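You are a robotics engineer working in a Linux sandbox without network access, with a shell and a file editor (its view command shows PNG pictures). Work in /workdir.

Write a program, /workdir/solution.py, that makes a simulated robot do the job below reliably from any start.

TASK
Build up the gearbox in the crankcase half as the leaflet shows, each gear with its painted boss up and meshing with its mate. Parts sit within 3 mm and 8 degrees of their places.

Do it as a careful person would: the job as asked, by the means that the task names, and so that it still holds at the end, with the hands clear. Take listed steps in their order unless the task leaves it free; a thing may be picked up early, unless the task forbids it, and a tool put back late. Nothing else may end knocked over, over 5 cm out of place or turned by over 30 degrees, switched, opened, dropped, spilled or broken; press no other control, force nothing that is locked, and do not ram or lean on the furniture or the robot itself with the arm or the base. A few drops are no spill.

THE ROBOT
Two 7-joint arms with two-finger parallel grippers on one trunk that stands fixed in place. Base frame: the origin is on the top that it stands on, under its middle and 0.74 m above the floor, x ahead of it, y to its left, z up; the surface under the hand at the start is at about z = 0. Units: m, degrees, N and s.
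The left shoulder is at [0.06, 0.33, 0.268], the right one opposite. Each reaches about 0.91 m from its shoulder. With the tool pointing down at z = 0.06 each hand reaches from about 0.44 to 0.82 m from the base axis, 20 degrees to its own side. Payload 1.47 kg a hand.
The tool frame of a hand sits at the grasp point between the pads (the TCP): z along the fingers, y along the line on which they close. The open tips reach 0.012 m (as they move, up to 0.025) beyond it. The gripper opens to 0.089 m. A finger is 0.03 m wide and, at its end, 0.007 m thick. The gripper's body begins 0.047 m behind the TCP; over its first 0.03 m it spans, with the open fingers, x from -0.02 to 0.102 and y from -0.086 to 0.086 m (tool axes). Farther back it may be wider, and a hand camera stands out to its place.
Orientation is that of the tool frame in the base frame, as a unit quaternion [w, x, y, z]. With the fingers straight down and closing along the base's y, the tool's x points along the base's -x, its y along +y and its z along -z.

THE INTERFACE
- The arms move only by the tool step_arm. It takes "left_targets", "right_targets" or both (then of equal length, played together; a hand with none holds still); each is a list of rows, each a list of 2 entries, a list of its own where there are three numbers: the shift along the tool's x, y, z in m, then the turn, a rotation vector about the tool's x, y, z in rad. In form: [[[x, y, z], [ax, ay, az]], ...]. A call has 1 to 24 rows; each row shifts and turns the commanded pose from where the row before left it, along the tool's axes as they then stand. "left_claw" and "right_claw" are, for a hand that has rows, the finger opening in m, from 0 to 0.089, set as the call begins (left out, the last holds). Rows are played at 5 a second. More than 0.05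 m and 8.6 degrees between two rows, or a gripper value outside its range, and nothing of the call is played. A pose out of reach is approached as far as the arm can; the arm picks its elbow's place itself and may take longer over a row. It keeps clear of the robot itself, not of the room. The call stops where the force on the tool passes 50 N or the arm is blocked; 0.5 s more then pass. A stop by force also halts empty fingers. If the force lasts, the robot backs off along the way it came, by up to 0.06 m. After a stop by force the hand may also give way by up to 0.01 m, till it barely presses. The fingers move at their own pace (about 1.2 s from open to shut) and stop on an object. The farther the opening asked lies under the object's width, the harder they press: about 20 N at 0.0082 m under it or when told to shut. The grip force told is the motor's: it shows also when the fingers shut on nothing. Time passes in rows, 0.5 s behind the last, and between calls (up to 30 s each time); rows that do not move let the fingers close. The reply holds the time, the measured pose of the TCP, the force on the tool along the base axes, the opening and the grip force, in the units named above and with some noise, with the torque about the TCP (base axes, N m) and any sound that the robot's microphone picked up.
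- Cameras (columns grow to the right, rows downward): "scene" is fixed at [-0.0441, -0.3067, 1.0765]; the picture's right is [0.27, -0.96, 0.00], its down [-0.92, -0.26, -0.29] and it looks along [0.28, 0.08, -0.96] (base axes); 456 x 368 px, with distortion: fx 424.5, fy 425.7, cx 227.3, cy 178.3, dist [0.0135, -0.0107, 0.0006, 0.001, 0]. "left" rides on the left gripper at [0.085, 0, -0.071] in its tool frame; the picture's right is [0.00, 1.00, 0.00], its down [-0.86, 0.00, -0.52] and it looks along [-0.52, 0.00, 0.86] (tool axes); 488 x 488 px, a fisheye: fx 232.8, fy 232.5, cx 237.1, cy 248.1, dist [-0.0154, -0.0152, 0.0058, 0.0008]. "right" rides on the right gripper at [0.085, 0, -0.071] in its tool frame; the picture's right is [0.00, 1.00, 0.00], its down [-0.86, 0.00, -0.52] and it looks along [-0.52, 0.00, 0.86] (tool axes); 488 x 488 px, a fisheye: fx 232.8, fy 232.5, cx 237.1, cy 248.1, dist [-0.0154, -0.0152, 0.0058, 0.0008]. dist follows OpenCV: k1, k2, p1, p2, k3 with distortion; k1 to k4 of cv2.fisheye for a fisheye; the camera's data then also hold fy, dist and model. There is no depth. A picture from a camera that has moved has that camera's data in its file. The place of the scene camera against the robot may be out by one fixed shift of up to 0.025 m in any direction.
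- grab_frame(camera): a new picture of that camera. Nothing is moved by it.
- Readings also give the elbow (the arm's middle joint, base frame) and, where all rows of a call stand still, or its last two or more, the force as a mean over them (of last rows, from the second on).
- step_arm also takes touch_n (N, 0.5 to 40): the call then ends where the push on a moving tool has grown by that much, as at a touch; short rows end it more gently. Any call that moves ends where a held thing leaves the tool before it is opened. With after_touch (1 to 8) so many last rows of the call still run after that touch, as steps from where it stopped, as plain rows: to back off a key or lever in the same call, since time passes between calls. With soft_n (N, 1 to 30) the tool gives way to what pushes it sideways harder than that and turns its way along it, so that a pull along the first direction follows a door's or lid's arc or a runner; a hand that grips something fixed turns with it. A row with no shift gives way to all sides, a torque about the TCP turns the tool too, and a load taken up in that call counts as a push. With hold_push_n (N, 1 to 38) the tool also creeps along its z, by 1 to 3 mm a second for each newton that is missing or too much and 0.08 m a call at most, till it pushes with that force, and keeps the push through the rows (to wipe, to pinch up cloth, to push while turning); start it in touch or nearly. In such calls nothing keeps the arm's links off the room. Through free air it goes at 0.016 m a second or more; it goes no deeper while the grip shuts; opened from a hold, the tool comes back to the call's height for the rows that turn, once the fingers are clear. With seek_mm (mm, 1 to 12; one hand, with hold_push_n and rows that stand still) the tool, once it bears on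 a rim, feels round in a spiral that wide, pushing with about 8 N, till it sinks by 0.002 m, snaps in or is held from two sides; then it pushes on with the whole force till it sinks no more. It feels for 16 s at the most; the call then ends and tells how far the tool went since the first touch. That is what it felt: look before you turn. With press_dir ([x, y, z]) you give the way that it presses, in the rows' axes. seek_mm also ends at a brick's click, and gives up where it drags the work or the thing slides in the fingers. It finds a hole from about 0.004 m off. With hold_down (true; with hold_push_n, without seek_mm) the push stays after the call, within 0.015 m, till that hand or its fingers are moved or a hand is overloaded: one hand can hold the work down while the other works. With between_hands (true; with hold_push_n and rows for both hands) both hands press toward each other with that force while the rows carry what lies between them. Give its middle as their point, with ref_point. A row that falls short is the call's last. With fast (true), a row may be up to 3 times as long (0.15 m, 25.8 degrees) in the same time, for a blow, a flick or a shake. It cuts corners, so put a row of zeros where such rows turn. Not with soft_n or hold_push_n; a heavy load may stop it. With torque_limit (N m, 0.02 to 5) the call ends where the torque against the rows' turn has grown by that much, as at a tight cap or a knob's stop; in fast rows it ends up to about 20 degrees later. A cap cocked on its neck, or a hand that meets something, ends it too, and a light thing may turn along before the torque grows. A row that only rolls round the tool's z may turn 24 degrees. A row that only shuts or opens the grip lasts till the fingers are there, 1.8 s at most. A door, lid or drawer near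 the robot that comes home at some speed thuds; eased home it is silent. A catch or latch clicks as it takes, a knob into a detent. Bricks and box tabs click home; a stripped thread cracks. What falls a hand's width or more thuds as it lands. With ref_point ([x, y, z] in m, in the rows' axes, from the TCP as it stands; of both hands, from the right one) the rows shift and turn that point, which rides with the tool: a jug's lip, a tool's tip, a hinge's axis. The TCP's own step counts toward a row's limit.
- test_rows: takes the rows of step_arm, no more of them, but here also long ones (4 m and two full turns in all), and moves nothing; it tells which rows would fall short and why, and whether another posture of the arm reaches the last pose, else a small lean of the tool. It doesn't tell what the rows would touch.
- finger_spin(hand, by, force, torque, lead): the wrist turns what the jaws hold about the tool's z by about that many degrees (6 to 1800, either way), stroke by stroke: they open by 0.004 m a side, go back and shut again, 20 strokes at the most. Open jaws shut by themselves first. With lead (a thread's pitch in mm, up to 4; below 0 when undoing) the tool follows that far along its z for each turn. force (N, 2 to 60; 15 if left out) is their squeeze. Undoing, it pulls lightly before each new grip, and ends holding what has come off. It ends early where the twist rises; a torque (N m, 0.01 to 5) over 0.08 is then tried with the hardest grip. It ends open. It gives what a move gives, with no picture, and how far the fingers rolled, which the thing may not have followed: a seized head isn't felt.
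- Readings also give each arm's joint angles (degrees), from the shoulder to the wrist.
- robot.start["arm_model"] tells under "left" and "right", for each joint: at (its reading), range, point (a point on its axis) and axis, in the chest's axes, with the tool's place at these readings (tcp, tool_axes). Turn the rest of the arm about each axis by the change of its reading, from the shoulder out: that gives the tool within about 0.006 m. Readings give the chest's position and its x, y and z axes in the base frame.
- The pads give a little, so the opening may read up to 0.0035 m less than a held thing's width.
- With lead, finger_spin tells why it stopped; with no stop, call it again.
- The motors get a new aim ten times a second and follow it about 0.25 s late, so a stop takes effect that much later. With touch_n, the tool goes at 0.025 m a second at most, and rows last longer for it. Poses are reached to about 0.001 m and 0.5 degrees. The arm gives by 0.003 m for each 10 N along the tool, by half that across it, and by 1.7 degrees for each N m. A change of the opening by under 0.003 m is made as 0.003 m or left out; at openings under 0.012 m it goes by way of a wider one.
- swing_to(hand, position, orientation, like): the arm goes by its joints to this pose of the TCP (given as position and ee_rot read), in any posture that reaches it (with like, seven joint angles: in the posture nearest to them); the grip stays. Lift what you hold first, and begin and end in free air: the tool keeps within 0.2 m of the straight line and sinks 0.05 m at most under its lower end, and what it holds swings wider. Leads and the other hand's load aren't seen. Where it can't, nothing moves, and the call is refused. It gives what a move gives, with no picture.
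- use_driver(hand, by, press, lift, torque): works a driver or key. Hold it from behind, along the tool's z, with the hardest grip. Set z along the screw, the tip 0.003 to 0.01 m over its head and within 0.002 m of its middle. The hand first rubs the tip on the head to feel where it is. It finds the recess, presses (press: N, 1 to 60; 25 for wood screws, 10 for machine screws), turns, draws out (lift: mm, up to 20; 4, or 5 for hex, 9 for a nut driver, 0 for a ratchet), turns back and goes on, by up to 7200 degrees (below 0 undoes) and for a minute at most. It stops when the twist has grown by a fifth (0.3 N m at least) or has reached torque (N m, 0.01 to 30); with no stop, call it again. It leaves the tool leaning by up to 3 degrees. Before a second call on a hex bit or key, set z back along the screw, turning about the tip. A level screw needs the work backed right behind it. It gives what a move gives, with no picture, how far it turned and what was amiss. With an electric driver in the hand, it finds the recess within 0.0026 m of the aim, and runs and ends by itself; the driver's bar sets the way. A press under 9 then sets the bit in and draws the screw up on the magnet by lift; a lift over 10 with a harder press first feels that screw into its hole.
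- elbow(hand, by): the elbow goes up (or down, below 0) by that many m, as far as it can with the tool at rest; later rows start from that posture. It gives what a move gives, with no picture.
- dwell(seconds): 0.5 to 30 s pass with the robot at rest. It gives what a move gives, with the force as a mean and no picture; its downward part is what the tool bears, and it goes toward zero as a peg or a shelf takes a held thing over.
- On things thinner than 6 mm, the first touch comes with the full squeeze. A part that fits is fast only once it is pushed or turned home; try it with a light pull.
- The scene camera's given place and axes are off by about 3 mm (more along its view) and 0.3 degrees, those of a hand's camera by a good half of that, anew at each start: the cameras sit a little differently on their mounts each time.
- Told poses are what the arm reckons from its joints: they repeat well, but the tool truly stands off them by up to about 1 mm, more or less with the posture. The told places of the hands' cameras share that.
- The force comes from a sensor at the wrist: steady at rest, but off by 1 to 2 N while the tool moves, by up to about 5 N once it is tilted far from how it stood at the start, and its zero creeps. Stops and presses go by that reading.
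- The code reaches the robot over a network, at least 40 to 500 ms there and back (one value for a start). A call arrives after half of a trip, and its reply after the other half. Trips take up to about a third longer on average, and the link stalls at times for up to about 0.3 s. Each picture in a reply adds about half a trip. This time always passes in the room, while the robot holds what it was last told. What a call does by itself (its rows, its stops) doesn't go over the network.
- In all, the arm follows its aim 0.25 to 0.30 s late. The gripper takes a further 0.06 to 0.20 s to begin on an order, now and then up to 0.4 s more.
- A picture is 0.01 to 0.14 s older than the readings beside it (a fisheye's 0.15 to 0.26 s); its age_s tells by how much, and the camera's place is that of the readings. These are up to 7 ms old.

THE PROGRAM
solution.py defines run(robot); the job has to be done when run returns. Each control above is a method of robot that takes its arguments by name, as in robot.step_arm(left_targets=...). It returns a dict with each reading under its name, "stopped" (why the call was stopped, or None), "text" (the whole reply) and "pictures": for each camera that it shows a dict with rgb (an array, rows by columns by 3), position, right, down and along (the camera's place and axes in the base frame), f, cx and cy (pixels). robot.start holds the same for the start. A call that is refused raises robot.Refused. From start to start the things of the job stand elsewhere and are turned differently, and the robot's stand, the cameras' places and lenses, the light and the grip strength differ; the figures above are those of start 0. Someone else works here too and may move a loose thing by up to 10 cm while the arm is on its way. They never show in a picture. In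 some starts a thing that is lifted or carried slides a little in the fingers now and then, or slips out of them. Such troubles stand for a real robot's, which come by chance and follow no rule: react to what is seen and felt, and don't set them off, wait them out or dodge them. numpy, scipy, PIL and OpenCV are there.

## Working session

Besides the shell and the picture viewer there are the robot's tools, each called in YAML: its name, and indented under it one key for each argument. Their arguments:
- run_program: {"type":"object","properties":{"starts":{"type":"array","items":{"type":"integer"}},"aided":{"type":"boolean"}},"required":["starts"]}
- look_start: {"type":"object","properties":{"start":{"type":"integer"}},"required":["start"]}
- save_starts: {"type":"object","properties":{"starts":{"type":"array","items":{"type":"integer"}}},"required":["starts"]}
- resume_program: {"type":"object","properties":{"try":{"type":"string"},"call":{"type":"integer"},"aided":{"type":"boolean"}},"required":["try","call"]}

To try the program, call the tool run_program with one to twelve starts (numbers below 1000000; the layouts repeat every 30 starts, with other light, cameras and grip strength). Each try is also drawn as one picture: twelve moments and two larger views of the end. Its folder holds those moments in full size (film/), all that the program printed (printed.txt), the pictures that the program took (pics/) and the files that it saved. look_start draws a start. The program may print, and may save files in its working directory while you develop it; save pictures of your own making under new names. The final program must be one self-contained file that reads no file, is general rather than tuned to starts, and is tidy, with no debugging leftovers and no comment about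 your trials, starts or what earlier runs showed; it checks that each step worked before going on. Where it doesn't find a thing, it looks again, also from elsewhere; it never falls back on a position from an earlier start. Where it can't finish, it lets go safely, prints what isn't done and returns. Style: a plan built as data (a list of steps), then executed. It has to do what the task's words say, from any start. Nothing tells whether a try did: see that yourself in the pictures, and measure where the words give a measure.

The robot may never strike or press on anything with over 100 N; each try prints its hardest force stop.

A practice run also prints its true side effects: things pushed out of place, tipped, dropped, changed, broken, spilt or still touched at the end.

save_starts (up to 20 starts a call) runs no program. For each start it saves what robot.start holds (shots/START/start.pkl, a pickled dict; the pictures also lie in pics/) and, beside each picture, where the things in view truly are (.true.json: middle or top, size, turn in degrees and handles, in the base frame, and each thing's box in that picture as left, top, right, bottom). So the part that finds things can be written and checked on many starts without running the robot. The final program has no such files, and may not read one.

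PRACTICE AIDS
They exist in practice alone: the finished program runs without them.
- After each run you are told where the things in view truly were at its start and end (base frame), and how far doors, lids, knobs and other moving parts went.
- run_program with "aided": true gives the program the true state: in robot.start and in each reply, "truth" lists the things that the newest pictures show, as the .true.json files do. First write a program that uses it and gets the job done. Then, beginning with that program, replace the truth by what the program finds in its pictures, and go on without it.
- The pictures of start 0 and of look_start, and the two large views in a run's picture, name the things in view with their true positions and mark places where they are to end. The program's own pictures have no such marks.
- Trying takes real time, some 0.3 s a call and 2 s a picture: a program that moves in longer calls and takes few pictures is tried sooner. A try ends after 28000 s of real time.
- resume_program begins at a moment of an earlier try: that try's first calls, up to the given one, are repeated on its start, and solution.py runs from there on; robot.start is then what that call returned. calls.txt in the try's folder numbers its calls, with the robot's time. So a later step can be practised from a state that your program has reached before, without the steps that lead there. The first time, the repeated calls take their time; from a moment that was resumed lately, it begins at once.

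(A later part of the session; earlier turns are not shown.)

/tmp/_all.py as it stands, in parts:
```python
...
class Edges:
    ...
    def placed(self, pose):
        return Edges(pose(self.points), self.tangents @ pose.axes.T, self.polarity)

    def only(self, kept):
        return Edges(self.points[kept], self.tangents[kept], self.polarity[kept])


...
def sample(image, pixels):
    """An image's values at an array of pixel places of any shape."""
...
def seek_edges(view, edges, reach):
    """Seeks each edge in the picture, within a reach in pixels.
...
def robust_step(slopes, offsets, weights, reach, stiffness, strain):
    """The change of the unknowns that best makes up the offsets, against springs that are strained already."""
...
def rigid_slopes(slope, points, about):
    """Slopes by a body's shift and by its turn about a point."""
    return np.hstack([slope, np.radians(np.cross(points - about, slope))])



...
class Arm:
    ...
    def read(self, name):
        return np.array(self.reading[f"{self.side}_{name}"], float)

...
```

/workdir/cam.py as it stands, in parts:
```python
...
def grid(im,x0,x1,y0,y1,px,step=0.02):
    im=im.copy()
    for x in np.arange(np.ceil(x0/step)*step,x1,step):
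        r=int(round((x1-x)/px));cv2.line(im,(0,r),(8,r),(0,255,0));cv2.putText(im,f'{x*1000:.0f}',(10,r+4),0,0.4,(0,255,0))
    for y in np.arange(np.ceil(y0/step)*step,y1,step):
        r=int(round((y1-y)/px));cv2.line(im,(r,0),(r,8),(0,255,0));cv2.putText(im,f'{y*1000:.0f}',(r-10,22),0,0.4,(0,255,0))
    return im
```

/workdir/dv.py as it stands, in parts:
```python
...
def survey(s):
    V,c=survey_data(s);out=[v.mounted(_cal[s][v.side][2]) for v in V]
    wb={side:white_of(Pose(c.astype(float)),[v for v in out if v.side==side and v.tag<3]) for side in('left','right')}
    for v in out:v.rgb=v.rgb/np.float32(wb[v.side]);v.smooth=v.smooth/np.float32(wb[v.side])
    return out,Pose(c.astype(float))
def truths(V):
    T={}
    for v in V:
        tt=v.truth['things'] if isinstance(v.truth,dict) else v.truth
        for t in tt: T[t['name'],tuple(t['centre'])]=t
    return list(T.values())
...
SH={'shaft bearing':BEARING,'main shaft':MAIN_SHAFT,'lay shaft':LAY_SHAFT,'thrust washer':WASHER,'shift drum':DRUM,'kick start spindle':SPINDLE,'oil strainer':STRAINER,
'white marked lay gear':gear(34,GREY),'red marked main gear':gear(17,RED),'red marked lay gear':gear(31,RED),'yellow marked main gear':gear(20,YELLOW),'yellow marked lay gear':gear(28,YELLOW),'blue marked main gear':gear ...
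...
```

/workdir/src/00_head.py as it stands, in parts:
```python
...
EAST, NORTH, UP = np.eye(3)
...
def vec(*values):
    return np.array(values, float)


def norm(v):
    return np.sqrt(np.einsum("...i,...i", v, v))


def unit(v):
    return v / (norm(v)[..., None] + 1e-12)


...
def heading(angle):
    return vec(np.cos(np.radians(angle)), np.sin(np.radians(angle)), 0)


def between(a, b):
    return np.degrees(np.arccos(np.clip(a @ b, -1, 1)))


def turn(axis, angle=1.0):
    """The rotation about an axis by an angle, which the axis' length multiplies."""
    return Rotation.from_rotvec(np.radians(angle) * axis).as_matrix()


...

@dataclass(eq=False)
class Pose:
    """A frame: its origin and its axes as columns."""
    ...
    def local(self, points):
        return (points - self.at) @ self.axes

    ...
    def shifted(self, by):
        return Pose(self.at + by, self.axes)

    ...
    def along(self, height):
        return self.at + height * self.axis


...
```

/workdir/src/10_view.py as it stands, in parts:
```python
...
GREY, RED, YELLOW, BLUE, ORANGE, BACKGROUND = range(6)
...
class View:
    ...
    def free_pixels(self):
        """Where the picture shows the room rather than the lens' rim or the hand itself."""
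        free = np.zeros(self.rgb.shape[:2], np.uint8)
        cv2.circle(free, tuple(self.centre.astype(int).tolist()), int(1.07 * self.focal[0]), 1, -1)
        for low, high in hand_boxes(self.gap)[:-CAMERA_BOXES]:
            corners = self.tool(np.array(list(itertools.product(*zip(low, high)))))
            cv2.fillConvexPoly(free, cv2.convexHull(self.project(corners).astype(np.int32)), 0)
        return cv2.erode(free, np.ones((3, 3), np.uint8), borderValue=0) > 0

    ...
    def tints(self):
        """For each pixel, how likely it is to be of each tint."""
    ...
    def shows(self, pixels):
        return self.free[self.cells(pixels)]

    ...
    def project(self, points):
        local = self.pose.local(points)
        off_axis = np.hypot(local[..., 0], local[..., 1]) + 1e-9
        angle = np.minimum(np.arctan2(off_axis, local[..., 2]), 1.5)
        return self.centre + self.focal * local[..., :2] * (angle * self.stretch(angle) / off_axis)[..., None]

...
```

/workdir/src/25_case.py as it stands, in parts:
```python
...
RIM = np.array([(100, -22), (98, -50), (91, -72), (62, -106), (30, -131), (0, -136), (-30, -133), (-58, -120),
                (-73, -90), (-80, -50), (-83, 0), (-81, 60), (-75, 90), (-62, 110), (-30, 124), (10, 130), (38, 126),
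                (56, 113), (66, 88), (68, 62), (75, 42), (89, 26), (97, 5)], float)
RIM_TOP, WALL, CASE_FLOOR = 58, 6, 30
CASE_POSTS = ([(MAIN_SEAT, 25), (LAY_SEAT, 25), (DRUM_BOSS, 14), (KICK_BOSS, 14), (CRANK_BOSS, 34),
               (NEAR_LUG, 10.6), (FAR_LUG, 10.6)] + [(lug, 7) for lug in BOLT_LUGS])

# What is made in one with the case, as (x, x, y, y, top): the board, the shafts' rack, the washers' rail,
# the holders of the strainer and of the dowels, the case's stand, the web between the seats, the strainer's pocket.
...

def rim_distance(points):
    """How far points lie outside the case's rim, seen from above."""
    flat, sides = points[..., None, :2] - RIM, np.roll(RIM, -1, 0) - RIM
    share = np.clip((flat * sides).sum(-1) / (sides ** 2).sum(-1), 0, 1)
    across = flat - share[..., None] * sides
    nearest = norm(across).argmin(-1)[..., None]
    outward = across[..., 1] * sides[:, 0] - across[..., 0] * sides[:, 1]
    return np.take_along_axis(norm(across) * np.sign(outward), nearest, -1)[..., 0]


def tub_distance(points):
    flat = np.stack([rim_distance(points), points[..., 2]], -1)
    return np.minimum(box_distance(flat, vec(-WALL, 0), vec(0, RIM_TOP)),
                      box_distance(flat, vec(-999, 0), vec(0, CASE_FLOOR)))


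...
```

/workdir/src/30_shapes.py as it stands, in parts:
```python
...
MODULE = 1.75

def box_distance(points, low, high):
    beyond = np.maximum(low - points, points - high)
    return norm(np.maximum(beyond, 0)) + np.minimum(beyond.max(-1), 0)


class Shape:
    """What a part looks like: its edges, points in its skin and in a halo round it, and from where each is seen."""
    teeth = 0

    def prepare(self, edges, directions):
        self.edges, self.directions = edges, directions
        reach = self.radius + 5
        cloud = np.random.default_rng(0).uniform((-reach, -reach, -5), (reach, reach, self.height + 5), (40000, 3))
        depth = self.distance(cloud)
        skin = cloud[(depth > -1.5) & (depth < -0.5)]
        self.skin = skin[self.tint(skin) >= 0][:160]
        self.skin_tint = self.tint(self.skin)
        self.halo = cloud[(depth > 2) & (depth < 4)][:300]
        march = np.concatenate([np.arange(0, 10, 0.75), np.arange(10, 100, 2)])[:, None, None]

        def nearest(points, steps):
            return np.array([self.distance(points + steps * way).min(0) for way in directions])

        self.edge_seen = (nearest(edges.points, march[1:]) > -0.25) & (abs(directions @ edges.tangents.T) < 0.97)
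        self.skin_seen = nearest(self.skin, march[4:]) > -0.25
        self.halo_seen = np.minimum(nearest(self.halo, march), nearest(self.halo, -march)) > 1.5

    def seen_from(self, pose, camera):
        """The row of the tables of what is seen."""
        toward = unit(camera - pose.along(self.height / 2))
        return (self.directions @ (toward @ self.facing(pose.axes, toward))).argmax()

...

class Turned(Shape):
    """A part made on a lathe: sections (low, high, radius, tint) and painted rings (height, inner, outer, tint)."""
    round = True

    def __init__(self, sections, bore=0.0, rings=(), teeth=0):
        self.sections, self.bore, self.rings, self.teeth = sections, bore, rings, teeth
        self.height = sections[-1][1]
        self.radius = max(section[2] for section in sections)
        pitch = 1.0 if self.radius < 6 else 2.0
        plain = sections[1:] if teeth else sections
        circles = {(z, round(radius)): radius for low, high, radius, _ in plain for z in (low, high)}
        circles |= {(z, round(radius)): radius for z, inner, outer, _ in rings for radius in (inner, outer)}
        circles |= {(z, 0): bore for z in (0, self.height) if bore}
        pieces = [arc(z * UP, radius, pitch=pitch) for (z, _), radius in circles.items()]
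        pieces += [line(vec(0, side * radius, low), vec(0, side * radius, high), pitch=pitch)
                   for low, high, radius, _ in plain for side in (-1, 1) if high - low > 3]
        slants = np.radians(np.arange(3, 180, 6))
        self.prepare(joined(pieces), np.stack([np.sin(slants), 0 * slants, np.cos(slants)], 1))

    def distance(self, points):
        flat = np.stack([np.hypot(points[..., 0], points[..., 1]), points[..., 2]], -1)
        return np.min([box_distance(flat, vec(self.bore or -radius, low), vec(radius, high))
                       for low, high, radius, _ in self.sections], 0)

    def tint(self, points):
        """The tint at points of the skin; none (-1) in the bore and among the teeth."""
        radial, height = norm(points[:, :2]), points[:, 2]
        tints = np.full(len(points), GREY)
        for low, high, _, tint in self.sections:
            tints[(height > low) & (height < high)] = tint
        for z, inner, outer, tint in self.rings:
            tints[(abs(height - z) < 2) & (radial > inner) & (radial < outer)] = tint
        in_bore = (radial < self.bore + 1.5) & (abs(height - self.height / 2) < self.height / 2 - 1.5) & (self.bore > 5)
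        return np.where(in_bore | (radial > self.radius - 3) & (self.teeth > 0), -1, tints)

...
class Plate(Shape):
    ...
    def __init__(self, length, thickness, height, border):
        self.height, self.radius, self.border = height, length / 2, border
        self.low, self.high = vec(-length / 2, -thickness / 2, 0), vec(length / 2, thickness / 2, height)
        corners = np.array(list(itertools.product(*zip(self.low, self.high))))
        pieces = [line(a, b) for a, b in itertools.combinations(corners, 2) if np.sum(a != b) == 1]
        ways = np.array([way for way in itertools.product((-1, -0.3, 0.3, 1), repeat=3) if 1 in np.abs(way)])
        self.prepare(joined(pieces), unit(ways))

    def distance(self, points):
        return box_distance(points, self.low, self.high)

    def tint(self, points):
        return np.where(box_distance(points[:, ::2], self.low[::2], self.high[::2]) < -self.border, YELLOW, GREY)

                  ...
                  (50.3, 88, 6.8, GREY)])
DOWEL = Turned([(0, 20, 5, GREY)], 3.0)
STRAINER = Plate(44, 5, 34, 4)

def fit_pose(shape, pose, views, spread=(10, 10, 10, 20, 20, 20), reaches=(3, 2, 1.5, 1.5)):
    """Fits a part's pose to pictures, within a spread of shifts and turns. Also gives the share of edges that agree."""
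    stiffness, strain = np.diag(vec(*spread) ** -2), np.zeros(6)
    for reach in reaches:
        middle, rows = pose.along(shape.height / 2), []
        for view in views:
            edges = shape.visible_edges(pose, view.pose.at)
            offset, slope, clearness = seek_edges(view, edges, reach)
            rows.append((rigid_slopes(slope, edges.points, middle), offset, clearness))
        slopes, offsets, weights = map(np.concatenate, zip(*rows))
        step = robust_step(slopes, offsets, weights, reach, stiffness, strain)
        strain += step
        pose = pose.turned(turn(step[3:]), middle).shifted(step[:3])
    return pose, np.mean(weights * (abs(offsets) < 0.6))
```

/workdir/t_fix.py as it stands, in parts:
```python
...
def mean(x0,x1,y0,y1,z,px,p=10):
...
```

```bash
cd /workdir && git init -q 2>/dev/null; printf 'runs\nshots\npics\nv\n*.pkl\n__pycache__\nstart0\n' > .gitignore; git add -A >/dev/null; git -c user.name=a -c user.email=a@b commit -qm "before finder rewrite"; git mv src/45_room.py src/32_room.py
python - <<'EOF'
import re
p='/workdir/src/30_shapes.py';s=open(p).read()
a=s.index('    def seen_from(self, pose, camera):');b=s.index('class Turned(Shape):')
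s=s[:a].rstrip()+'\n\n\n'+s[b:]
s=s[:s.index('def fit_pose(')].rstrip()+'\n'
s=s.replace('''        self.halo = cloud[(depth > 2) & (depth < 4)][:300]
''','''        self.halo = cloud[(depth > 2) & (depth < 4)][:300]
        self.core = cloud[depth < max(-2.5, 0.5 * depth.min())][:100]
''')
s=s.replace('"""What a part looks like: its edges, points in its skin and in a halo round it, and from where each is seen."""','"""What a part looks like: its edges, points in its core, its skin and a halo round it, and whence each is seen."""')
s=s.replace('''    def distance(self, points):
        return box_distance(points, self.low, self.high)
''','''    def distance(self, points):
        return box_distance(points, self.low, self.high)
''')
s=s.replace('''        self.radius = max(section[2] for section in sections)
''','''        self.radius = max(section[2] for section in sections)
        self.low, self.high = vec(-self.radius, -self.radius, 0), vec(self.radius, self.radius, self.height)
''')
open(p,'w').write(s)
p='/workdir/src/25_case.py';s=open(p).read()
a=s.index('def rim_distance(points):');b=s.index('def tub_distance')
s=s[:a]+s[b:]
s=s.replace('rim_distance(points)','outline_distance(points, RIM)')
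open(p,'w').write(s)
p='/workdir/src/30_shapes.py';s=open(p).read()
a=s.index('def box_distance');b=s.index('class Shape:')
box=s[a:b];s=s[:a]+s[b:];open(p,'w').write(s)
p='/workdir/src/00_head.py';s=open(p).read()
s=s.replace('@dataclass(eq=False)\nclass Pose:',box+'''def outline_distance(points, outline):
    """How far points lie outside an outline that runs clockwise, seen from above."""
    flat, sides = points[..., None, :2] - outline, np.roll(outline, -1, 0) - outline
    share = np.clip((flat * sides).sum(-1) / (sides ** 2).sum(-1), 0, 1)
    across = flat - share[..., None] * sides
    nearest = norm(across).argmin(-1)[..., None]
    outward = across[..., 1] * sides[:, 0] - across[..., 0] * sides[:, 1]
    return np.take_along_axis(norm(across) * np.sign(outward), nearest, -1)[..., 0]


def corners_of(low, high):
    return np.array(list(itertools.product(*zip(low, high))))


@dataclass(eq=False)
class Pose:''')
open(p,'w').write(s)
for p,a,b in (('/workdir/src/10_view.py','np.array(list(itertools.product(*zip(low, high))))','corners_of(low, high)'),('/workdir/src/30_shapes.py','np.array(list(itertools.product(*zip(self.low, self.high))))','corners_of(self.low, self.high)')):
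    s=open(p).read();assert a in s;open(p,'w').write(s.replace(a,b))
EOF
cat > src/32_room.py <<'EOF'


# ---------------------------------------------------------------- what stands in the way

MARGIN = 10.0
LEAFLET_SLANT, LEAFLET_TOP, CLUTTER_TOP = 61.5, 275, 90


class Solid:
    """A thing in the room: its frame, the box round it in that frame, and a finer distance if it has one.

    The plain ones are those of the background's tint.
    """

    def __init__(self, pose, low, high, distance=None, plain=False):
        self.pose, self.plain = pose, plain
        self.distance = distance or (lambda points: box_distance(points, low, high))
        corners = pose(corners_of(low, high))
        self.low, self.high = corners.min(0), corners.max(0)

    def gaps(self, points, margin=MARGIN):
        """How far each set of points stays from it, up to a margin. The points are sets by points by 3."""
        near = np.ones(points.shape[:2], bool)
        for k in range(3):
            near &= (points[..., k] > self.low[k] - margin) & (points[..., k] < self.high[k] + margin)
        gaps = np.full(len(points), margin, float)
        np.minimum.at(gaps, np.nonzero(near)[0], self.distance(self.pose.local(points[near])))
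        return gaps


def solid_of(shape, pose):
    return Solid(pose, shape.low, shape.high, shape.distance)


def prism(flat_distance, top):
    """The distance from an upright body, given the one from its ground plan."""
    return lambda points: box_distance(np.stack([flat_distance(points), points[:, 2]], 1), vec(-999, 0), vec(0, top))


def post(at, radius, top):
    return Solid(Pose(at * (1, 1, 0)), vec(-radius, -radius, 0), vec(radius, radius, top),
                 prism(lambda points: norm(points[:, :2]) - radius, top))


def fixed_solids(case):
    """The bench, the board with its racks, and the case's floor, wall and bosses."""
    solids = [Solid(Pose(np.zeros(3)), vec(-2000, -2000, -500), vec(2000, 2000, 0), plain=True)]
    solids += [Solid(case, vec(x0, y0, 0), vec(x1, y1, top), plain=True) for x0, x1, y0, y1, top in WOODEN_BLOCKS]
    solids += [Solid(case, vec(x0, y0, 0), vec(x1, y1, top)) for x0, x1, y0, y1, top in CASE_BLOCKS]
    solids += [post(case(at), radius, at[2]) for at, radius in CASE_POSTS]
    return solids + [Solid(case, vec(-90, -140, 0), vec(105, 135, RIM_TOP), tub_distance)]


def robot_solids(shoulders):
    """The robot's trunk, and each arm's column with its flange."""
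    return [post(np.zeros(3), 56, 1100)] + [post(at, *size) for at in shoulders for size in ((68, 15), (56, 330))]


def large_thing(case, footprint):
    """What stands on a footprint: behind the case the leaflet, which leans back; elsewhere a bin or the like."""
    points = case.local(footprint)[:, :2]
    rows = np.round(points[:, 1] / 10)
    if points[:, 0].min() > 100 and np.ptp(points[:, 1]) > 300:
        front = np.array([min(points[rows == row], key=lambda point: point[0]) for row in np.unique(rows)[3:-3]])
        skew, foot = np.polyfit(front[:, 1], front[:, 0], 1)
        frame = case * Pose(vec(foot - 2, 0, 0), turn(UP, -np.degrees(np.arctan(skew))))
        across = frame.local(footprint)
        across = across[across[:, 0] < 40, 1]
        low, high = vec(0, across.min() - 3, 0), vec(300, across.max() + 3, LEAFLET_TOP)
        face = turn(NORTH, -LEAFLET_SLANT) @ UP
        return Solid(frame, low, high, lambda local: np.maximum(box_distance(local, low, high), local @ face))
    outline = cv2.boxPoints(cv2.minAreaRect(points.astype(np.float32))).astype(float)[::-1]
    return Solid(case, np.append(outline.min(0) - 12, 0), np.append(outline.max(0) + 12, CLUTTER_TOP),
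                 prism(lambda local: outline_distance(local, outline) - np.minimum(local[:, 2] / 5, 12), CLUTTER_TOP))


def gaps_to(solids, points, margin=MARGIN):
    """How far each set of points stays from each of the solids that are near: sets by solids."""
    flat = points.reshape(-1, 3)
    low, high = flat.min(0, initial=np.inf) - margin, flat.max(0, initial=-np.inf) + margin
    near = [solid for solid in solids if (solid.low < high).all() and (solid.high > low).all()]
    return np.stack([np.full(len(points), margin)] + [solid.gaps(points, margin) for solid in near], 1)


def meets(solids, points, directions, length=150):
    """Which rays run into a solid."""
    rays = points[:, None] + np.arange(2, length, 3.5)[:, None] * unit(directions)[:, None]
    return gaps_to(solids, rays, 0).min(1) < -0.5


def crowding(gaps):
    """A cost that grows as the gaps close, and rules a pose out where one of them is all but shut."""
    return np.where(gaps.min(-1) < 0.7, np.inf, (3 * (1 - gaps / MARGIN) ** 3).sum(-1))
EOF
python - <<'EOF'
p='/workdir/src/25_case.py';s=open(p).read()
a=s.index("# What is made in one with the case");b=s.index('def tub_distance')
s=s[:a]+'''# As (x, x, y, y, top): the board that the case is fixed on, with the shafts' rack, the washers' rail and the holders
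# of the strainer and of the dowels; then the case's stand, the web between its seats and the strainer's pocket.
WOODEN_BLOCKS = [(-180.5, 129, -412, 387, 12), (74, 110.5, 162.5, 363, 35), (-75, -67, 165, 280, 20),
                 (-136, -114, -256, -198, 22), (-138, -114, -367, -287, 20)]
CASE_BLOCKS = [(-75, 75, -134, 111, 20), (-25, 25, -42, 0, 56), (-63, -49, -34, 20, 50)]


'''+s[b:]
open(p,'w').write(s)
EOF
cat > src/34_sight.py <<'EOF'


# ---------------------------------------------------------------- matching a part with pictures

CHANCE = np.random.default_rng(1)
UNTOLD = 0.6


def spaced(chosen, count):
    """At most so many of the chosen, evenly spread, as indices."""
    indices = np.flatnonzero(chosen)
    return indices[np.linspace(0, len(indices) - 1, min(count, len(indices))).astype(int)]


class Sight:
    """What a view would show of a part that stands about at a pose, among the solids in the room."""

    def __init__(self, shape, pose, view, solids):
        self.shape, self.view = shape, view
        self.toward = view.pose.at - pose.along(shape.height / 2)
        frame = self.facing(pose)
        row = (shape.directions @ (self.toward @ frame.axes)).argmax()

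        def shown(points):
            return view.shows(view.project(frame(points))) & ~meets(solids, frame(points), view.pose.at - frame(points))

        def on_background(points):
            return ~meets([solid for solid in solids if not solid.plain], frame(points), frame(points) - view.pose.at)

        edges = shape.edges.only(shape.edge_seen[row])
        self.edges = edges.only(shown(edges.points))
        self.weight = len(self.edges.points) / len(edges.points) / norm(self.toward) + 1e-9
        skin, halo = spaced(shape.skin_seen[row], 60), spaced(shape.halo_seen[row], 40)
        skin, halo = skin[shown(shape.skin[skin])], halo[shown(shape.halo[halo])]
        self.spots = np.concatenate([shape.skin[skin], shape.halo[halo]])
        self.tints = np.concatenate([shape.skin_tint[skin], np.full(len(halo), BACKGROUND)])
        self.shares = np.repeat([0.3 / max(len(skin), 10), 0.2 / max(len(halo), 10)], [len(skin), len(halo)])
        self.shares *= on_background(self.spots) | ~np.isin(self.tints, (GREY, BACKGROUND))
        if shape.teeth:
            face = shape.sections[0][1] * (self.toward @ pose.axis > 0)
            angles = np.arange(4 * shape.teeth) * 90 / shape.teeth
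            self.pitch_circle = (shape.radius - MODULE) * heading(angles) + face * UP
            self.teeth_shown = shown(self.pitch_circle)

    def facing(self, pose):
        return Pose(pose.at, self.shape.facing(pose.axes, self.toward))

    def rate(self, at, axes):
        """How well each of some poses explains the picture, up to 1: by its edges, its tints and its teeth."""
        view, turned = self.view, self.shape.facing(axes, self.toward).transpose(0, 2, 1)

        def pixels(points):
            return view.project(at[:, None] + points @ turned)

        edges = self.edges.only(spaced(np.ones(len(self.edges.points)), 80))
        on_edge = pixels(edges.points)
        x, y = np.moveaxis(unit(pixels(edges.points + 0.2 * edges.tangents) - on_edge), -1, 0)
        grain = view.grain[view.cells(on_edge)]
        mark = 0.5 * (grain[..., 0] * (y * y - x * x) - grain[..., 1] * 2 * x * y).sum(1) / max(len(edges.points), 20)
        mark += 0.5 * UNTOLD + (view.tints[(*view.cells(pixels(self.spots)), self.tints)] - UNTOLD) @ self.shares
        if self.shape.teeth:
            shades = sample(view.smooth, pixels(self.pitch_circle))
            ripple = (shades - np.roll(shades, 2, 1)) * self.teeth_shown[:, None]
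            ripple /= norm(ripple)[..., None] + 3
            beat = np.einsum("pkc,k", ripple, 1j ** np.arange(len(self.pitch_circle)))
            mark = 0.7 * mark + 0.3 * 1.6 * norm(abs(beat)) / max(self.teeth_shown.sum(), 40)
        return mark


def sights_of(shape, pose, views, solids, count=5):
    """The part as the nearest views would show it."""
    middle = pose.along(shape.height / 2)
    showing = [view for view in views if view.shows(view.project(middle)) and norm(view.pose.at - middle) < 480]
    showing.sort(key=lambda view: norm(view.pose.at - middle))
    return [Sight(shape, pose, view, solids) for view in showing[:count]]


def rate(sights, poses):
    at, axes = np.array([pose.at for pose in poses]), np.array([pose.axes for pose in poses])
    return np.average([sight.rate(at, axes) for sight in sights], 0, [sight.weight for sight in sights])


def jostle(sights, pose, spread, rounds, crowd=60):
    """Improves a pose by trying many near it, round after round. Also gives its rating."""
    spread = np.array(spread, float)
    for _ in range(rounds):
        middle = pose.along(sights[0].shape.height / 2)
        steps = CHANCE.normal(size=(crowd, 6)) * spread
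        steps[0] = 0
        poses = [pose.turned(rotation, middle).shifted(step[:3]) for rotation, step in zip(turn(steps[:, 3:]), steps)]
        best = steps[np.argsort(-rate(sights, poses))[:crowd // 10]]
        pose = pose.turned(turn(best[:, 3:].mean(0)), middle).shifted(best[:, :3].mean(0))
        spread = 0.5 * spread + 0.4 * best.std(0)
    return pose, rate(sights, [pose])[0]


def fit_pose(sights, pose, spread, reaches=(3, 2, 1.5, 1.5)):
    """Fits a part's edges to the pictures, within a spread of shifts and turns. Also gives the share that agree."""
    stiffness, strain = np.diag(vec(*spread) ** -2), np.zeros(6)
    for reach in reaches:
        middle, rows = pose.along(sights[0].shape.height / 2), []
        for sight in sights:
            edges = sight.edges.placed(sight.facing(pose))
            offset, slope, clearness = seek_edges(sight.view, edges, reach)
            rows.append((rigid_slopes(slope, edges.points, middle), offset, clearness))
        slopes, offsets, weights = map(np.concatenate, zip(*rows))
        step = robust_step(slopes, offsets, weights, reach, stiffness, strain)
        strain += step
        pose = pose.turned(turn(step[3:]), middle).shifted(step[:3])
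    return pose, np.sum(weights * (abs(offsets) < 0.6)) / max(len(weights), 20)
EOF
cat > src/35_find.py <<'EOF'


# ---------------------------------------------------------------- finding parts

VOXEL = 4.0
LEVELS = (0, 12, 20)


class Hull:
    """A box of the room in voxels: how surely each one is filled, and with which paint."""

    def __init__(self, views, low, high):
        self.low = low
        self.grid = np.stack(np.meshgrid(*(np.arange(a, b, VOXEL) for a, b in zip(low, high)), indexing="ij"), -1)
        counts = np.zeros(self.grid.shape[:3], np.float32)
        sums = np.zeros(counts.shape + (BACKGROUND + 1,), np.float32)
        for view in views:
            near = np.nonzero(norm(self.grid[:, :, 0] - view.pose.at) < 470)
            cells = view.cells(view.project(self.grid[near]))
            sums[near] += view.tints[cells] * view.free[cells][..., None]
            counts[near] += view.free[cells]
        shares = np.moveaxis(sums / np.maximum(counts, 2)[..., None], -1, 0)
        filled = shares[:BACKGROUND].sum(0) ** 2
        self.evidence = np.array([filled] + [filled ** 0.3 * share ** 0.7 for share in shares[1:BACKGROUND]])

    def footprints(self):
        """Where large things stand."""
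        filled = (self.evidence[GREY, :, :, 0] > 0.6).astype(np.uint8)
        labels, count = ndimage.label(cv2.morphologyEx(filled, cv2.MORPH_OPEN, np.ones((9, 9), np.uint8)))
        return [self.grid[labels == label, 0] for label in range(1, count + 1) if np.sum(labels == label) > 400]

    def leave_out(self, solids, margin):
        cells = np.argwhere(self.evidence[GREY] > 0.03)
        inside = gaps_to(solids, self.grid[tuple(cells.T)][:, None], margin).min(1) < margin
        self.evidence[(slice(None), *cells[inside].T)] = 0

    def match(self, shape, axes, level):
        """For a part that rests on a level in one attitude: how well it matches at each place, and its foot's height.

        The upper side counts for more, since low down bare steel mirrors the board.
        """
        foot = level - (shape.skin @ axes[2]).min() + 0.5
        core = shape.core @ axes.T
        weights = 0.3 + (core[:, 2] - core[:, 2].min()) / np.ptp(core[:, 2])
        halo = (shape.halo @ axes.T)[abs(unit(shape.halo - shape.height / 2 * UP) @ axes[2]) < 0.7][:40]
        painted = spaced(shape.skin_tint != GREY, 30)
        groups = [(core, GREY, weights / weights.sum()), (halo, GREY, -0.7 / len(halo)),
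                  (shape.skin[painted] @ axes.T, shape.skin_tint[painted], 0.5 / max(len(painted), 1))]
        _, rows, columns, layers = self.evidence.shape
        total = np.zeros((rows, columns), np.float32)
        for points, channels, weights in groups:
            cells = np.round((points + (foot - self.low[2]) * UP) / VOXEL).astype(int)
            for i, j, k, channel, weight in np.broadcast(*cells.T, channels, weights):
                layer = self.evidence[channel, max(i, 0):rows + min(i, 0), max(j, 0):columns + min(j, 0),
                                      min(max(k, 0), layers - 1)]
                total[max(-i, 0):rows - max(i, 0), max(-j, 0):columns - max(j, 0)] += np.float32(weight) * layer
        return total, foot

    def guesses(self, shape, attitudes, count):
        """The distinct poses in which a part matches best."""
        found, distinct = [], []
        for axes, level in itertools.product(attitudes, LEVELS):
            total, foot = self.match(shape, axes, level)
            peaks = np.argwhere((total >= cv2.dilate(total, np.ones((5, 5), np.uint8))) & (total > 0.08))
            for i, j in peaks[np.argsort(-total[tuple(peaks.T)])[:count]]:
                found.append((total[i, j], Pose(vec(*self.grid[i, j, 0, :2], foot), axes)))
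        for _, pose in sorted(found, key=lambda guess: -guess[0]):
            if len(distinct) < count and not any(
                    norm(pose.along(shape.height / 2) - other.along(shape.height / 2)) < 10
                    and between(pose.axis, other.axis) < 35 for other in distinct):
                distinct.append(pose)
        return distinct


def tipped(slant, count):
    return [turn(heading(side), slant) for side in np.arange(count) * 360 / count]


def attitudes(shape):
    """The ways in which a part may rest: upright, lying, leaning."""
    if not shape.round:
        return [[turn(UP, side) @ turn(EAST, slant) for side in range(0, end, 15)]
                for slant, end in ((0, 180), (90, 360), (60, 360))]
    if shape.height > 2 * shape.radius + 5:
        return [[np.eye(3)], tipped(90, 36) + tipped(180, 1), tipped(72, 24) + tipped(50, 24) + tipped(25, 12)]
    return [[np.eye(3)], tipped(28, 8) + tipped(180, 1), tipped(55, 8) + tipped(90, 12) + tipped(150, 8)]


def overlap(shape, pose, other_shape, other_pose):
    """Whether two parts would fill some of the same room."""
    return max(np.mean(other_shape.distance(other_pose.local(pose(shape.skin))) < 0.5),
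               np.mean(shape.distance(pose.local(other_pose(other_shape.skin))) < 0.5)) > 0.08


def play_of(shape):
    """The shifts and turns by which a rough pose may be out."""
    tilt = min(12, 250 / max(shape.height, 2 * shape.radius))
    return vec(2, 2, 2, tilt, tilt, tilt)


def candidates(shape, guesses, views, solids, count):
    """The few of some rough poses that the pictures bear out best, improved and rated."""
    tried = []
    for pose in guesses:
        sights = sights_of(shape, pose, views, solids)
        if len(sights) > 1:
            tried.append((*jostle(sights, pose, play_of(shape), 1), sights))
    tried.sort(key=lambda trial: -trial[1])
    return [jostle(sights, pose, play_of(shape), 5) for pose, _, sights in tried[:count]]
EOF
python - <<'EOF'
p='/workdir/src/00_head.py';s=open(p).read()
s=s.replace("    return vec(np.cos(np.radians(angle)), np.sin(np.radians(angle)), 0)","    return np.stack([np.cos(np.radians(angle)), np.sin(np.radians(angle)), 0 * angle], -1)")
open(p,'w').write(s)
EOF
cat > t_find.py <<'EOF'
from dv import *
SH['dowel']=DOWEL
SHO=[vec(60,330,268),vec(60,-330,268)]
def room(V,c):
    H=Hull(V,c.at+[-330,-480,0],c.at+[290,480,124]);sol=fixed_solids(c)+robot_solids(SHO)
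    big=[large_thing(c,f) for f in H.footprints() if gaps_to([s for s in sol if not s.plain],f.mean(0)[None,None]+5*UP).min()>5]
    sol+=big
    H.leave_out([s for s in sol if not s.plain],3);H.leave_out([Solid(c,vec(-90,-140,0),vec(105,135,200),lambda p:outline_distance(p,RIM)-3)],1)
    return H,sol,big
def work(s):
    t0=time.time();V,c=survey(s);T=truths(V);out=[];H,sol,big=room(V,c)
    for name,sh in SH.items():
        tt=[t for t in T if t['name']==name];n=len(tt) or 2;C=[]
        for g,A in enumerate(attitudes(sh)):
            if g and (all(t['tilt']<5 for t in tt) if tt else s not in(7,22)) and s%10:continue
            C+=[(p,sc,g) for p,sc in candidates(sh,H.guesses(sh,A,4*n+4 if g==0 else 14),V,sol,n+1)]
        out.append((name,[(p.at,p.axes,sc,g) for p,sc,g in C],tt))
    return out,time.time()-t0,[(b.low-c.at,b.high-c.at) for b in big]
if __name__=='__main__':
    from multiprocessing import Pool
    L=list(map(int,sys.argv[1:])) or range(30)
    R=dict(zip(L,Pool(2).map(work,L,1)));pickle.dump({k:v[:2] for k,v in R.items()},open('find.pkl','wb'));print([round(r[1]) for r in R.values()])
    for s,r in list(R.items())[:4]:print(s,[np.round(b).astype(int).tolist() for b in r[2]])
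    print([len(r[2]) for r in R.values()])
EOF
export OMP_NUM_THREADS=1 OPENBLAS_NUM_THREADS=1; time python t_find.py && python t_find_show.py
```

```text
bash: git: command not found
bash: git: command not found
bash: git: command not found
multiprocessing.pool.RemoteTraceback: 
"""
Traceback (most recent call last):
  File "/workdir/t_find.py", line 11, in work
    t0=time.time();V,c=survey(s);T=truths(V);out=[];H,sol,big=room(V,c)
                                                              ~~~~^^^^^
  File "/workdir/t_find.py", line 5, in room
    H=Hull(V,c.at+[-330,-480,0],c.at+[290,480,124]);sol=fixed_solids(c)+robot_solids(SHO)
                                                        ~~~~~~~~~~~~^^^
  File "/tmp/_all.py", line 986, in fixed_solids
    solids += [Solid(case, vec(x0, y0, 0), vec(x1, y1, top)) for x0, x1, y0, y1, top in BLOCKS]
                                                                                        ^^^^^^
NameError: name 'BLOCKS' is not defined
"""

The above exception was the direct cause of the following exception:

Traceback (most recent call last):
  File "/workdir/t_find.py", line 22, in <module>
    R=dict(zip(L,Pool(2).map(work,L,1)));pickle.dump({k:v[:2] for k,v in R.items()},open('find.pkl','wb'));print([round(r[1]) for r in R.values()])
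                 ~~~~~~~~~~~^^^^^^^^^^
NameError: name 'BLOCKS' is not defined

real	0m35.648s
user	1m1.637s
sys	0m4.883s
```

```bash
cd /workdir && rm -f .gitignore && mkdir -p old && mv src/45_room.py old/ && cat > bk.sh <<'EOF'
#!/bin/bash
mkdir -p /workdir/old/$1 && cp /workdir/src/*.py /workdir/old/$1/
EOF
chmod +x bk.sh; export OMP_NUM_THREADS=1 OPENBLAS_NUM_THREADS=1; time python t_find.py && python t_find_show.py
```

```text
multiprocessing.pool.RemoteTraceback: 
"""
Traceback (most recent call last):
  File "/workdir/t_find.py", line 16, in work
    C+=[(p,sc,g) for p,sc in candidates(sh,H.guesses(sh,A,4*n+4 if g==0 else 14),V,sol,n+1)]
                             ~~~~~~~~~~^^^^^^^^^^^^^^^^^^^^^^^^^^^^^^^^^^^^^^^^^^^^^^^^^^^^
  File "/tmp/_all.py", line 868, in candidates
    tried.append((*jostle(sights, pose, play_of(shape), 1), sights))
                   ~~~~~~^^^^^^^^^^^^^^^^^^^^^^^^^^^^^^^^^
  File "/tmp/_all.py", line 741, in jostle
    best = steps[np.argsort(-rate(sights, poses))[:crowd // 10]]
                             ~~~~^^^^^^^^^^^^^^^
  File "/tmp/_all.py", line 730, in rate
    return np.average([sight.rate(at, axes) for sight in sights], 0, [sight.weight for sight in sights])
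                       ~~~~~~~~~~^^^^^^^^^^
  File "/tmp/_all.py", line 716, in rate
    mark = 0.7 * mark + 0.3 * 1.6 * norm(abs(beat)) / max(self.teeth_shown.sum(), 40)
           ~~~~~~~~~~~^~~~~~~~~~~~~~~~~~~~~~~~~~~~~~~~~~~~~~~~~~~~~~~~~~~~~~~~~~~~~~~
ValueError: operands could not be broadcast together with shapes (60,) (3,) 
"""

The above exception was the direct cause of the following exception:

Traceback (most recent call last):
  File "/workdir/t_find.py", line 22, in <module>
    R=dict(zip(L,Pool(2).map(work,L,1)));pickle.dump({k:v[:2] for k,v in R.items()},open('find.pkl','wb'));print([round(r[1]) for r in R.values()])
                 ~~~~~~~~~~~^^^^^^^^^^
ValueError: operands could not be broadcast together with shapes (60,) (3,) 

real	1m59.355s
user	3m39.528s
sys	0m7.439s
```

```bash
cd /workdir && sed -i 's/np.einsum("pkc,k", ripple/np.einsum("pkc,k->pc", ripple/' src/34_sight.py; export OMP_NUM_THREADS=1 OPENBLAS_NUM_THREADS=1; time python t_find.py && python t_find_show.py
```

```text
[42, 10, 13, 8, 11, 10, 8, 15, 8, 12, 42, 8, 8, 8, 8, 8, 14, 11, 9, 9, 37, 11, 10, 11, 8, 10, 9, 8, 8, 13]
0 [[[-126, 416, 0], [202, 488, 90]], [[158, -220, 0], [473, 210, 275]]]
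1 [[[-190, 400, 0], [142, 488, 90]], [[158, -227, 0], [465, 200, 275]]]
2 [[[-226, 408, 0], [110, 488, 90]], [[155, -196, 0], [469, 237, 275]]]
3 [[[-282, 400, 0], [50, 488, 90]], [[153, -228, 0], [471, 209, 275]]]
[2, 2, 2, 2, 2, 2, 2, 2, 2, 2, 2, 2, 2, 2, 2, 2, 2, 2, 2, 2, 2, 2, 2, 2, 2, 2, 2, 2, 2, 2]
shaft bearing true [0.65 0.75 0.8 ] err [1.5  8.26] miss [] false [(0.79, 13, 9), (0.78, 8, 9), (0.78, 2, 8), (0.77, 27, 15)]
main shaft true [0.62 0.65 0.67] err [2.44 0.77] miss [2, 6, 9, 14, 17, 21, 24] false [(0.65, 7, 3), (0.59, 3, 1), (0.57, 29, 1), (0.57, 25, 2)]
lay shaft true [0.68 0.73 0.75] err [1.52 0.78] miss [4, 6, 12, 21, 22, 24, 26] false [(0.64, 3, 1), (0.62, 20, 1), (0.62, 18, 5), (0.62, 7, 0)]
thrust washer true [0.54 0.65 0.79] err [ 1.41 10.28] miss [6, 24] false [(0.88, 0, 79), (0.87, 20, 78), (0.73, 24, 45), (0.63, 2, 45)]
shift drum true [0.69 0.73 0.77] err [2.57 1.23] miss [] false [(0.81, 20, 179), (0.79, 10, 179), (0.76, 0, 179), (0.75, 6, 1)]
kick start spindle true [0.52 0.61 0.67] err [1.86 1.31] miss [2] false [(0.63, 23, 93), (0.63, 16, 92), (0.59, 7, 91), (0.58, 0, 179)]
oil strainer true [0.67 0.68 0.71] err [1.57 2.97] miss [1, 5, 6, 8, 12, 14, 16, 21, 25, 27, 29] false [(0.52, 20, 57), (0.51, 23, 24), (0.51, 10, 69), (0.5, 0, 89)]
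white marked lay gear true [0.71 0.73 0.76] err [2.8 2.3] miss [] false [(0.71, 10, 175), (0.71, 0, 173), (0.7, 20, 167), (0.65, 4, 3)]
red marked main gear true [0.53 0.59 0.67] err [1.23 8.37] miss [] false [(0.61, 10, 26), (0.57, 0, 25), (0.56, 29, 7), (0.52, 21, 9)]
red marked lay gear true [0.61 0.64 0.68] err [1.8  2.91] miss [] false [(0.63, 0, 176), (0.61, 20, 168), (0.61, 16, 3), (0.61, 2, 3)]
yellow marked main gear true [0.47 0.61 0.67] err [1.32 4.39] miss [] false [(0.62, 10, 17), (0.58, 0, 23), (0.57, 20, 36), (0.57, 1, 35)]
yellow marked lay gear true [0.69 0.72 0.75] err [1.6  3.71] miss [] false [(0.67, 20, 22), (0.64, 0, 162), (0.62, 10, 155), (0.57, 4, 11)]
blue marked main gear true [0.6  0.62 0.67] err [1.17 3.16] miss [9] false [(0.59, 22, 2), (0.59, 17, 6), (0.59, 8, 3), (0.59, 1, 2)]
blue marked lay gear true [0.59 0.61 0.64] err [1.85 3.78] miss [] false [(0.61, 10, 16), (0.57, 0, 29), (0.56, 25, 11), (0.55, 16, 10)]
  dowel 0 [(0.69, [446, -568, 23], 2), (0.49, [448, -348, 22], 162), (0.42, [287, -347, 12], 8)]
  dowel 1 [(0.71, [278, -332, 23], 2), (0.42, [401, -102, 7], 13), (0.4, [125, 331, 30], 18)]
  dowel 2 [(0.47, [353, 373, 21], 30), (0.44, [116, 357, 22], 24)]
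  dowel 3 [(0.74, [214, -173, 22], 3), (0.7, [260, -302, 23], 0), (0.41, [125, -336, 28], 13)]
  dowel 4 [(0.76, [281, -414, 23], 6), (0.41, [124, 328, 30], 20), (0.38, [125, -341, 32], 32)]
  dowel 5 [(0.74, [226, -66, 22], 6), (0.42, [125, -324, 30], 21), (0.42, [404, 50, 7], 14)]
  dowel 6 [(0.79, [-5, 311, 28], 28), (0.64, [265, -334, 22], 2), (0.42, [126, -334, 26], 25)]
  dowel 7 [(0.63, [-9, -317, 26], 25), (0.45, [121, 340, 20], 74), (0.42, [124, 335, 31], 17)]
  dowel 8 [(0.73, [242, -257, 23], 12), (0.73, [431, -293, 23], 2), (0.39, [123, 345, 26], 18)]
  dowel 9 [(0.63, [319, -365, 24], 17), (0.45, [450, -7, 24], 15), (0.43, [453, -152, 11], 14)]
  dowel 10 [(0.73, [-6, 309, 32], 29), (0.48, [398, -100, 22], 160), (0.46, [122, -330, 23], 57)]
  dowel 11 [(0.76, [262, -211, 20], 3), (0.7, [318, -379, 22], 2), (0.39, [119, -354, 23], 18)]
  dowel 12 [(0.42, [124, 305, 29], 29), (0.4, [120, -349, 25], 5), (0.39, [124, 334, 24], 25)]
  dowel 13 [(0.48, [127, 323, 32], 27), (0.47, [449, -108, 23], 15), (0.44, [453, -251, 9], 14)]
  dowel 14 [(0.44, [125, -332, 23], 20), (0.44, [451, -102, 9], 13)]
  dowel 15 [(0.4, [121, -345, 25], 30), (0.4, [121, 351, 27], 26), (0.38, [64, 12, 33], 26)]
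  dowel 16 [(0.76, [239, -216, 21], 4), (0.72, [420, -361, 22], 1), (0.46, [124, 341, 30], 33)]
  dowel 17 [(0.75, [211, -112, 23], 1), (0.69, [242, -306, 22], 6), (0.41, [451, 98, 8], 17)]
  dowel 18 [(0.66, [193, -356, 21], 4), (0.39, [126, -333, 29], 11), (0.38, [124, 330, 28], 16)]
  dowel 19 [(0.74, [335, -315, 22], 4), (0.42, [117, 354, 24], 21), (0.39, [124, 344, 28], 27)]
  dowel 20 [(0.67, [310, -384, 22], 1), (0.48, [542, 140, 18], 8), (0.46, [449, -6, 23], 15)]
  dowel 21 [(0.47, [449, -7, 23], 16), (0.46, [453, -152, 10], 14), (0.43, [123, 338, 27], 18)]
  dowel 22 [(0.47, [124, -328, 26], 121), (0.44, [416, 378, 22], 12), (0.4, [447, 164, 29], 51)]
  dowel 23 [(0.69, [242, -307, 23], 9), (0.43, [548, 363, 13], 27), (0.39, [63, 4, 25], 30)]
  dowel 24 [(0.72, [239, -26, 22], 8), (0.42, [126, -326, 32], 8), (0.38, [64, 10, 26], 36)]
  dowel 25 [(0.71, [242, -306, 22], 10), (0.7, [491, -291, 23], 3), (0.42, [122, 348, 27], 28)]
  dowel 26 [(0.68, [320, -429, 24], 1), (0.44, [451, -251, 11], 13), (0.36, [61, 4, 32], 9)]
  dowel 27 [(0.76, [263, -220, 22], 4), (0.67, [314, -386, 22], 1), (0.47, [314, 278, 21], 17)]
  dowel 28 [(0.42, [122, 302, 29], 28), (0.42, [402, -102, 9], 16), (0.39, [124, 329, 27], 22)]
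  dowel 29 [(0.68, [340, -417, 23], 3), (0.65, [192, -261, 22], 6), (0.44, [287, -146, 6], 10)]
real	3m21.241s
user	6m16.428s
sys	0m6.580s
```

```bash
cd /workdir && python - <<'EOF'
p='/workdir/src/30_shapes.py';s=open(p).read()
s=s.replace('''        reach = self.radius + 5
        cloud = np.random.default_rng(0).uniform((-reach, -reach, -5), (reach, reach, self.height + 5), (40000, 3))
''','''        cloud = np.random.default_rng(0).uniform(self.low - 8, self.high + 8, (50000, 3))
''')
s=s.replace('''        self.core = cloud[depth < max(-2.5, 0.5 * depth.min())][:100]
''','''        self.core = cloud[depth < max(-4.5, 0.6 * depth.min())][:60]
        self.surround = cloud[(depth > 5) & (depth < 8)][:200]
''')
s=s.replace('''"""What a part looks like: its edges, points in its core, its skin and a halo round it, and whence each is seen."""''','''"""What a part looks like: its edges, points in layers from its core to its surround, and whence each is seen."""''')
s=s.replace("DOWEL = Turned([(0, 20, 5, GREY)], 3.0)","DOWEL = Turned([(0, 20, 5, GREY)], rings=[(z, 3, 5, GREY) for z in (0, 20)])")
s=s.replace(" & (self.bore > 5)"," & (self.bore > 0)")
open(p,'w').write(s)
p='/workdir/src/35_find.py';s=open(p).read()
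s=s.replace('''        self.evidence = np.array([filled] + [filled ** 0.3 * share ** 0.7 for share in shares[1:BACKGROUND]])
''','''        self.evidence = np.array([filled, *(filled ** 0.3 * shares[1:BACKGROUND] ** 0.7), 1 - filled])
''')
s=s.replace('''        self.evidence[(slice(None), *cells[inside].T)] = 0''','''        self.evidence[(slice(BACKGROUND), *cells[inside].T)] = 0''')
s=s.replace('''        halo = (shape.halo @ axes.T)[abs(unit(shape.halo - shape.height / 2 * UP) @ axes[2]) < 0.7][:40]
''','''        surround = shape.surround @ axes.T
        surround = surround[surround[:, 2] > core[:, 2].mean() - 3][:40]
''')
s=s.replace("(halo, GREY, -0.7 / len(halo))","(surround, BACKGROUND, 0.7 / len(surround))")
s=s.replace("(total > 0.08)","(total > 0.75)")
s=s.replace("in voxels: how surely each one is filled, and with which paint.","in voxels: how surely each one is filled, with which paint, and how surely it is empty.")
open(p,'w').write(s)
EOF
cat > t_rank.py <<'EOF'
from t_find import *
def work(s):
    V,c=survey(s);T=truths(V);H,sol,big=room(V,c);o={}
    for name in ['main shaft','lay shaft','oil strainer','kick start spindle','thrust washer','dowel']:
        sh=SH[name];tt=[t for t in T if t['name']==name]
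        if name=='dowel':
            G=H.guesses(sh,attitudes(sh)[0],12);C=candidates(sh,G,V,sol,3)
            o[name]=[(round(float(sc),2),np.round(p.along(10)-c.at).astype(int).tolist(),int(np.argmin([norm(p.at-g.at) for g in G]))) for p,sc in C];continue
        for t in tt:
            G=H.guesses(sh,attitudes(sh)[0 if t['tilt']<10 else 1 if t['tilt']>80 else 2],40)
            d=[norm(g.along(sh.height/2)-1000*np.array(t['centre'])) for g in G];k=[i for i,x in enumerate(d) if x<14]
            o.setdefault(name,[]).append(k[0] if k else -1)
    return o
if __name__=='__main__':
    from multiprocessing import Pool
    R=Pool(2).map(work,range(30),1)
    for n in R[0]:
        if n!='dowel':print(n,[r[n] if len(r[n])>1 else r[n][0] for r in R])
    for s,r in enumerate(R):print(s,r['dowel'])
EOF
export OMP_NUM_THREADS=1 OPENBLAS_NUM_THREADS=1; time python t_rank.py
```

```text
main shaft [3, 1, 1, 0, 0, 0, 0, 0, 3, 4, 0, 0, 0, 1, 0, 1, 1, 2, 0, 0, 0, 16, 0, 0, 6, 0, 0, 0, 0, 0]
lay shaft [1, 0, 0, 1, 2, 1, 6, 1, 0, 0, 3, 1, 3, 3, 5, 5, 0, 0, 2, 2, 1, 6, 7, 0, 4, 0, 1, 5, 3, 1]
oil strainer [5, 7, 6, 8, 5, 6, 6, 6, 6, 6, 5, 5, 6, 5, 8, 6, 5, 6, 6, 6, 7, 7, 6, 5, 5, 10, 8, 7, 5, 8]
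kick start spindle [0, 0, 4, 0, 0, 0, 0, 1, 0, 22, 0, 0, 0, 0, 0, 0, 0, 0, 0, 0, 0, 0, 0, 0, 1, 0, 0, 0, 0, 3]
thrust washer [[0, 1], [2, 3], [14, 0], [1, 2], [0, 1], [0, 2], [0, 13], [0, 1], [0, 17], [0, 1], [0, 5], [0, 14], [0, 1], [0, 1], [0, 17], [0, 1], [1, 16], [2, 1], [0, 1], [0, 14], [0, 2], [0, 2], [3, 0], [0, 1], [0, 18], [1, 2], [0, 1], [0, 1], [0, 2], [9, 1]]
0 [(0.7, [77, -315, 23], 0), (0.45, [-62, 194, 20], 1), (0.44, [-79, 190, 19], 5)]
1 [(0.72, [-41, -329, 23], 0), (0.63, [-201, -210, 12], 1), (0.46, [-79, 188, 18], 5)]
2 [(0.71, [-56, -373, 22], 1), (0.71, [-115, -158, 27], 0), (0.71, [-57, -373, 23], 1)]
3 [(0.76, [-105, -170, 22], 0), (0.69, [-59, -299, 25], 1), (0.69, [-59, -299, 23], 2)]
4 [(0.64, [-194, -185, 11], 1), (0.74, [-38, -362, 23], 0), (0.49, [-79, 190, 19], 6)]
5 [(0.74, [-93, -213, 27], 0), (0.68, [72, -302, 24], 1), (0.46, [-63, 192, 22], 6)]
6 [(0.68, [-161, -198, 22], 2), (0.65, [-54, -331, 23], 1), (0.65, [-54, -331, 23], 1)]
7 [(0.67, [141, -290, 10], 1), (0.47, [-80, 251, 18], 4), (0.47, [-79, 189, 19], 3)]
8 [(0.72, [62, -339, 24], 1), (0.67, [-126, -303, 25], 0), (0.46, [-78, 249, 16], 9)]
9 [(0.64, [-213, -181, 13], 10), (0.64, [-50, -311, 27], 0), (0.47, [-79, 190, 17], 5)]
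10 [(0.71, [-97, -205, 28], 1), (0.68, [-55, -290, 24], 0), (0.46, [-63, 192, 22], 6)]
11 [(0.76, [-106, -158, 21], 0), (0.68, [-50, -326, 24], 2), (0.69, [-51, -327, 23], 2)]
12 [(0.71, [-91, -172, 25], 0), (0.7, [34, -280, 24], 1), (0.49, [-78, 188, 18], 10)]
13 [(0.73, [-114, -156, 25], 0), (0.69, [30, -295, 23], 2), (0.69, [30, -295, 24], 2)]
14 [(0.67, [89, -297, 23], 0), (0.67, [-193, -160, 12], 2), (0.56, [92, 289, 28], 5)]
15 [(0.72, [18, -281, 23], 1), (0.64, [-126, -302, 27], 0), (0.46, [-79, 189, 21], 4)]
16 [(0.71, [-129, -164, 26], 0), (0.69, [51, -308, 24], 1), (0.45, [-78, 189, 19], 10)]
17 [(0.75, [-158, -160, 22], 0), (0.69, [-127, -354, 22], 1), (0.49, [-79, 189, 22], 6)]
18 [(0.66, [-228, -159, 11], 9), (0.61, [-126, -352, 25], 0), (0.44, [-63, 253, 24], 4)]
19 [(0.77, [-85, -202, 22], 2), (0.72, [-83, -199, 25], 2), (0.73, [-34, -362, 23], 0)]
20 [(0.61, [-215, -192, 12], 1), (0.63, [-59, -331, 23], 0), (0.47, [-79, 190, 17], 4)]
21 [(0.63, [-161, -155, 27], 1), (0.66, [-7, -302, 23], 0), (0.47, [-78, 189, 19], 2)]
22 [(0.7, [-147, -150, 27], 0), (0.6, [144, -333, 3], 1), (0.45, [-78, 189, 22], 6)]
23 [(0.67, [-196, -163, 11], 0), (0.68, [-127, -354, 23], 1), (0.51, [256, 317, 13], 2)]
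24 [(0.67, [-126, -354, 23], 1), (0.71, [-129, -173, 25], 0), (0.47, [-77, 186, 19], 7)]
25 [(0.69, [122, -288, 23], 3), (0.63, [-125, -302, 30], 0), (0.73, [122, -288, 24], 3)]
26 [(0.67, [-85, -182, 26], 0), (0.67, [-49, -277, 24], 1), (0.48, [-63, 251, 23], 6)]
27 [(0.76, [-106, -167, 23], 0), (0.65, [-53, -336, 25], 1), (0.48, [-79, 189, 18], 4)]
28 [(0.67, [-126, -354, 24], 0), (0.64, [-175, -210, 23], 2), (0.57, [-173, -209, 28], 2)]
29 [(0.65, [-177, -208, 24], 1), (0.65, [-29, -364, 24], 0), (0.46, [-78, 189, 20], 11)]
real	1m24.716s
user	2m20.756s
sys	0m8.538s
```

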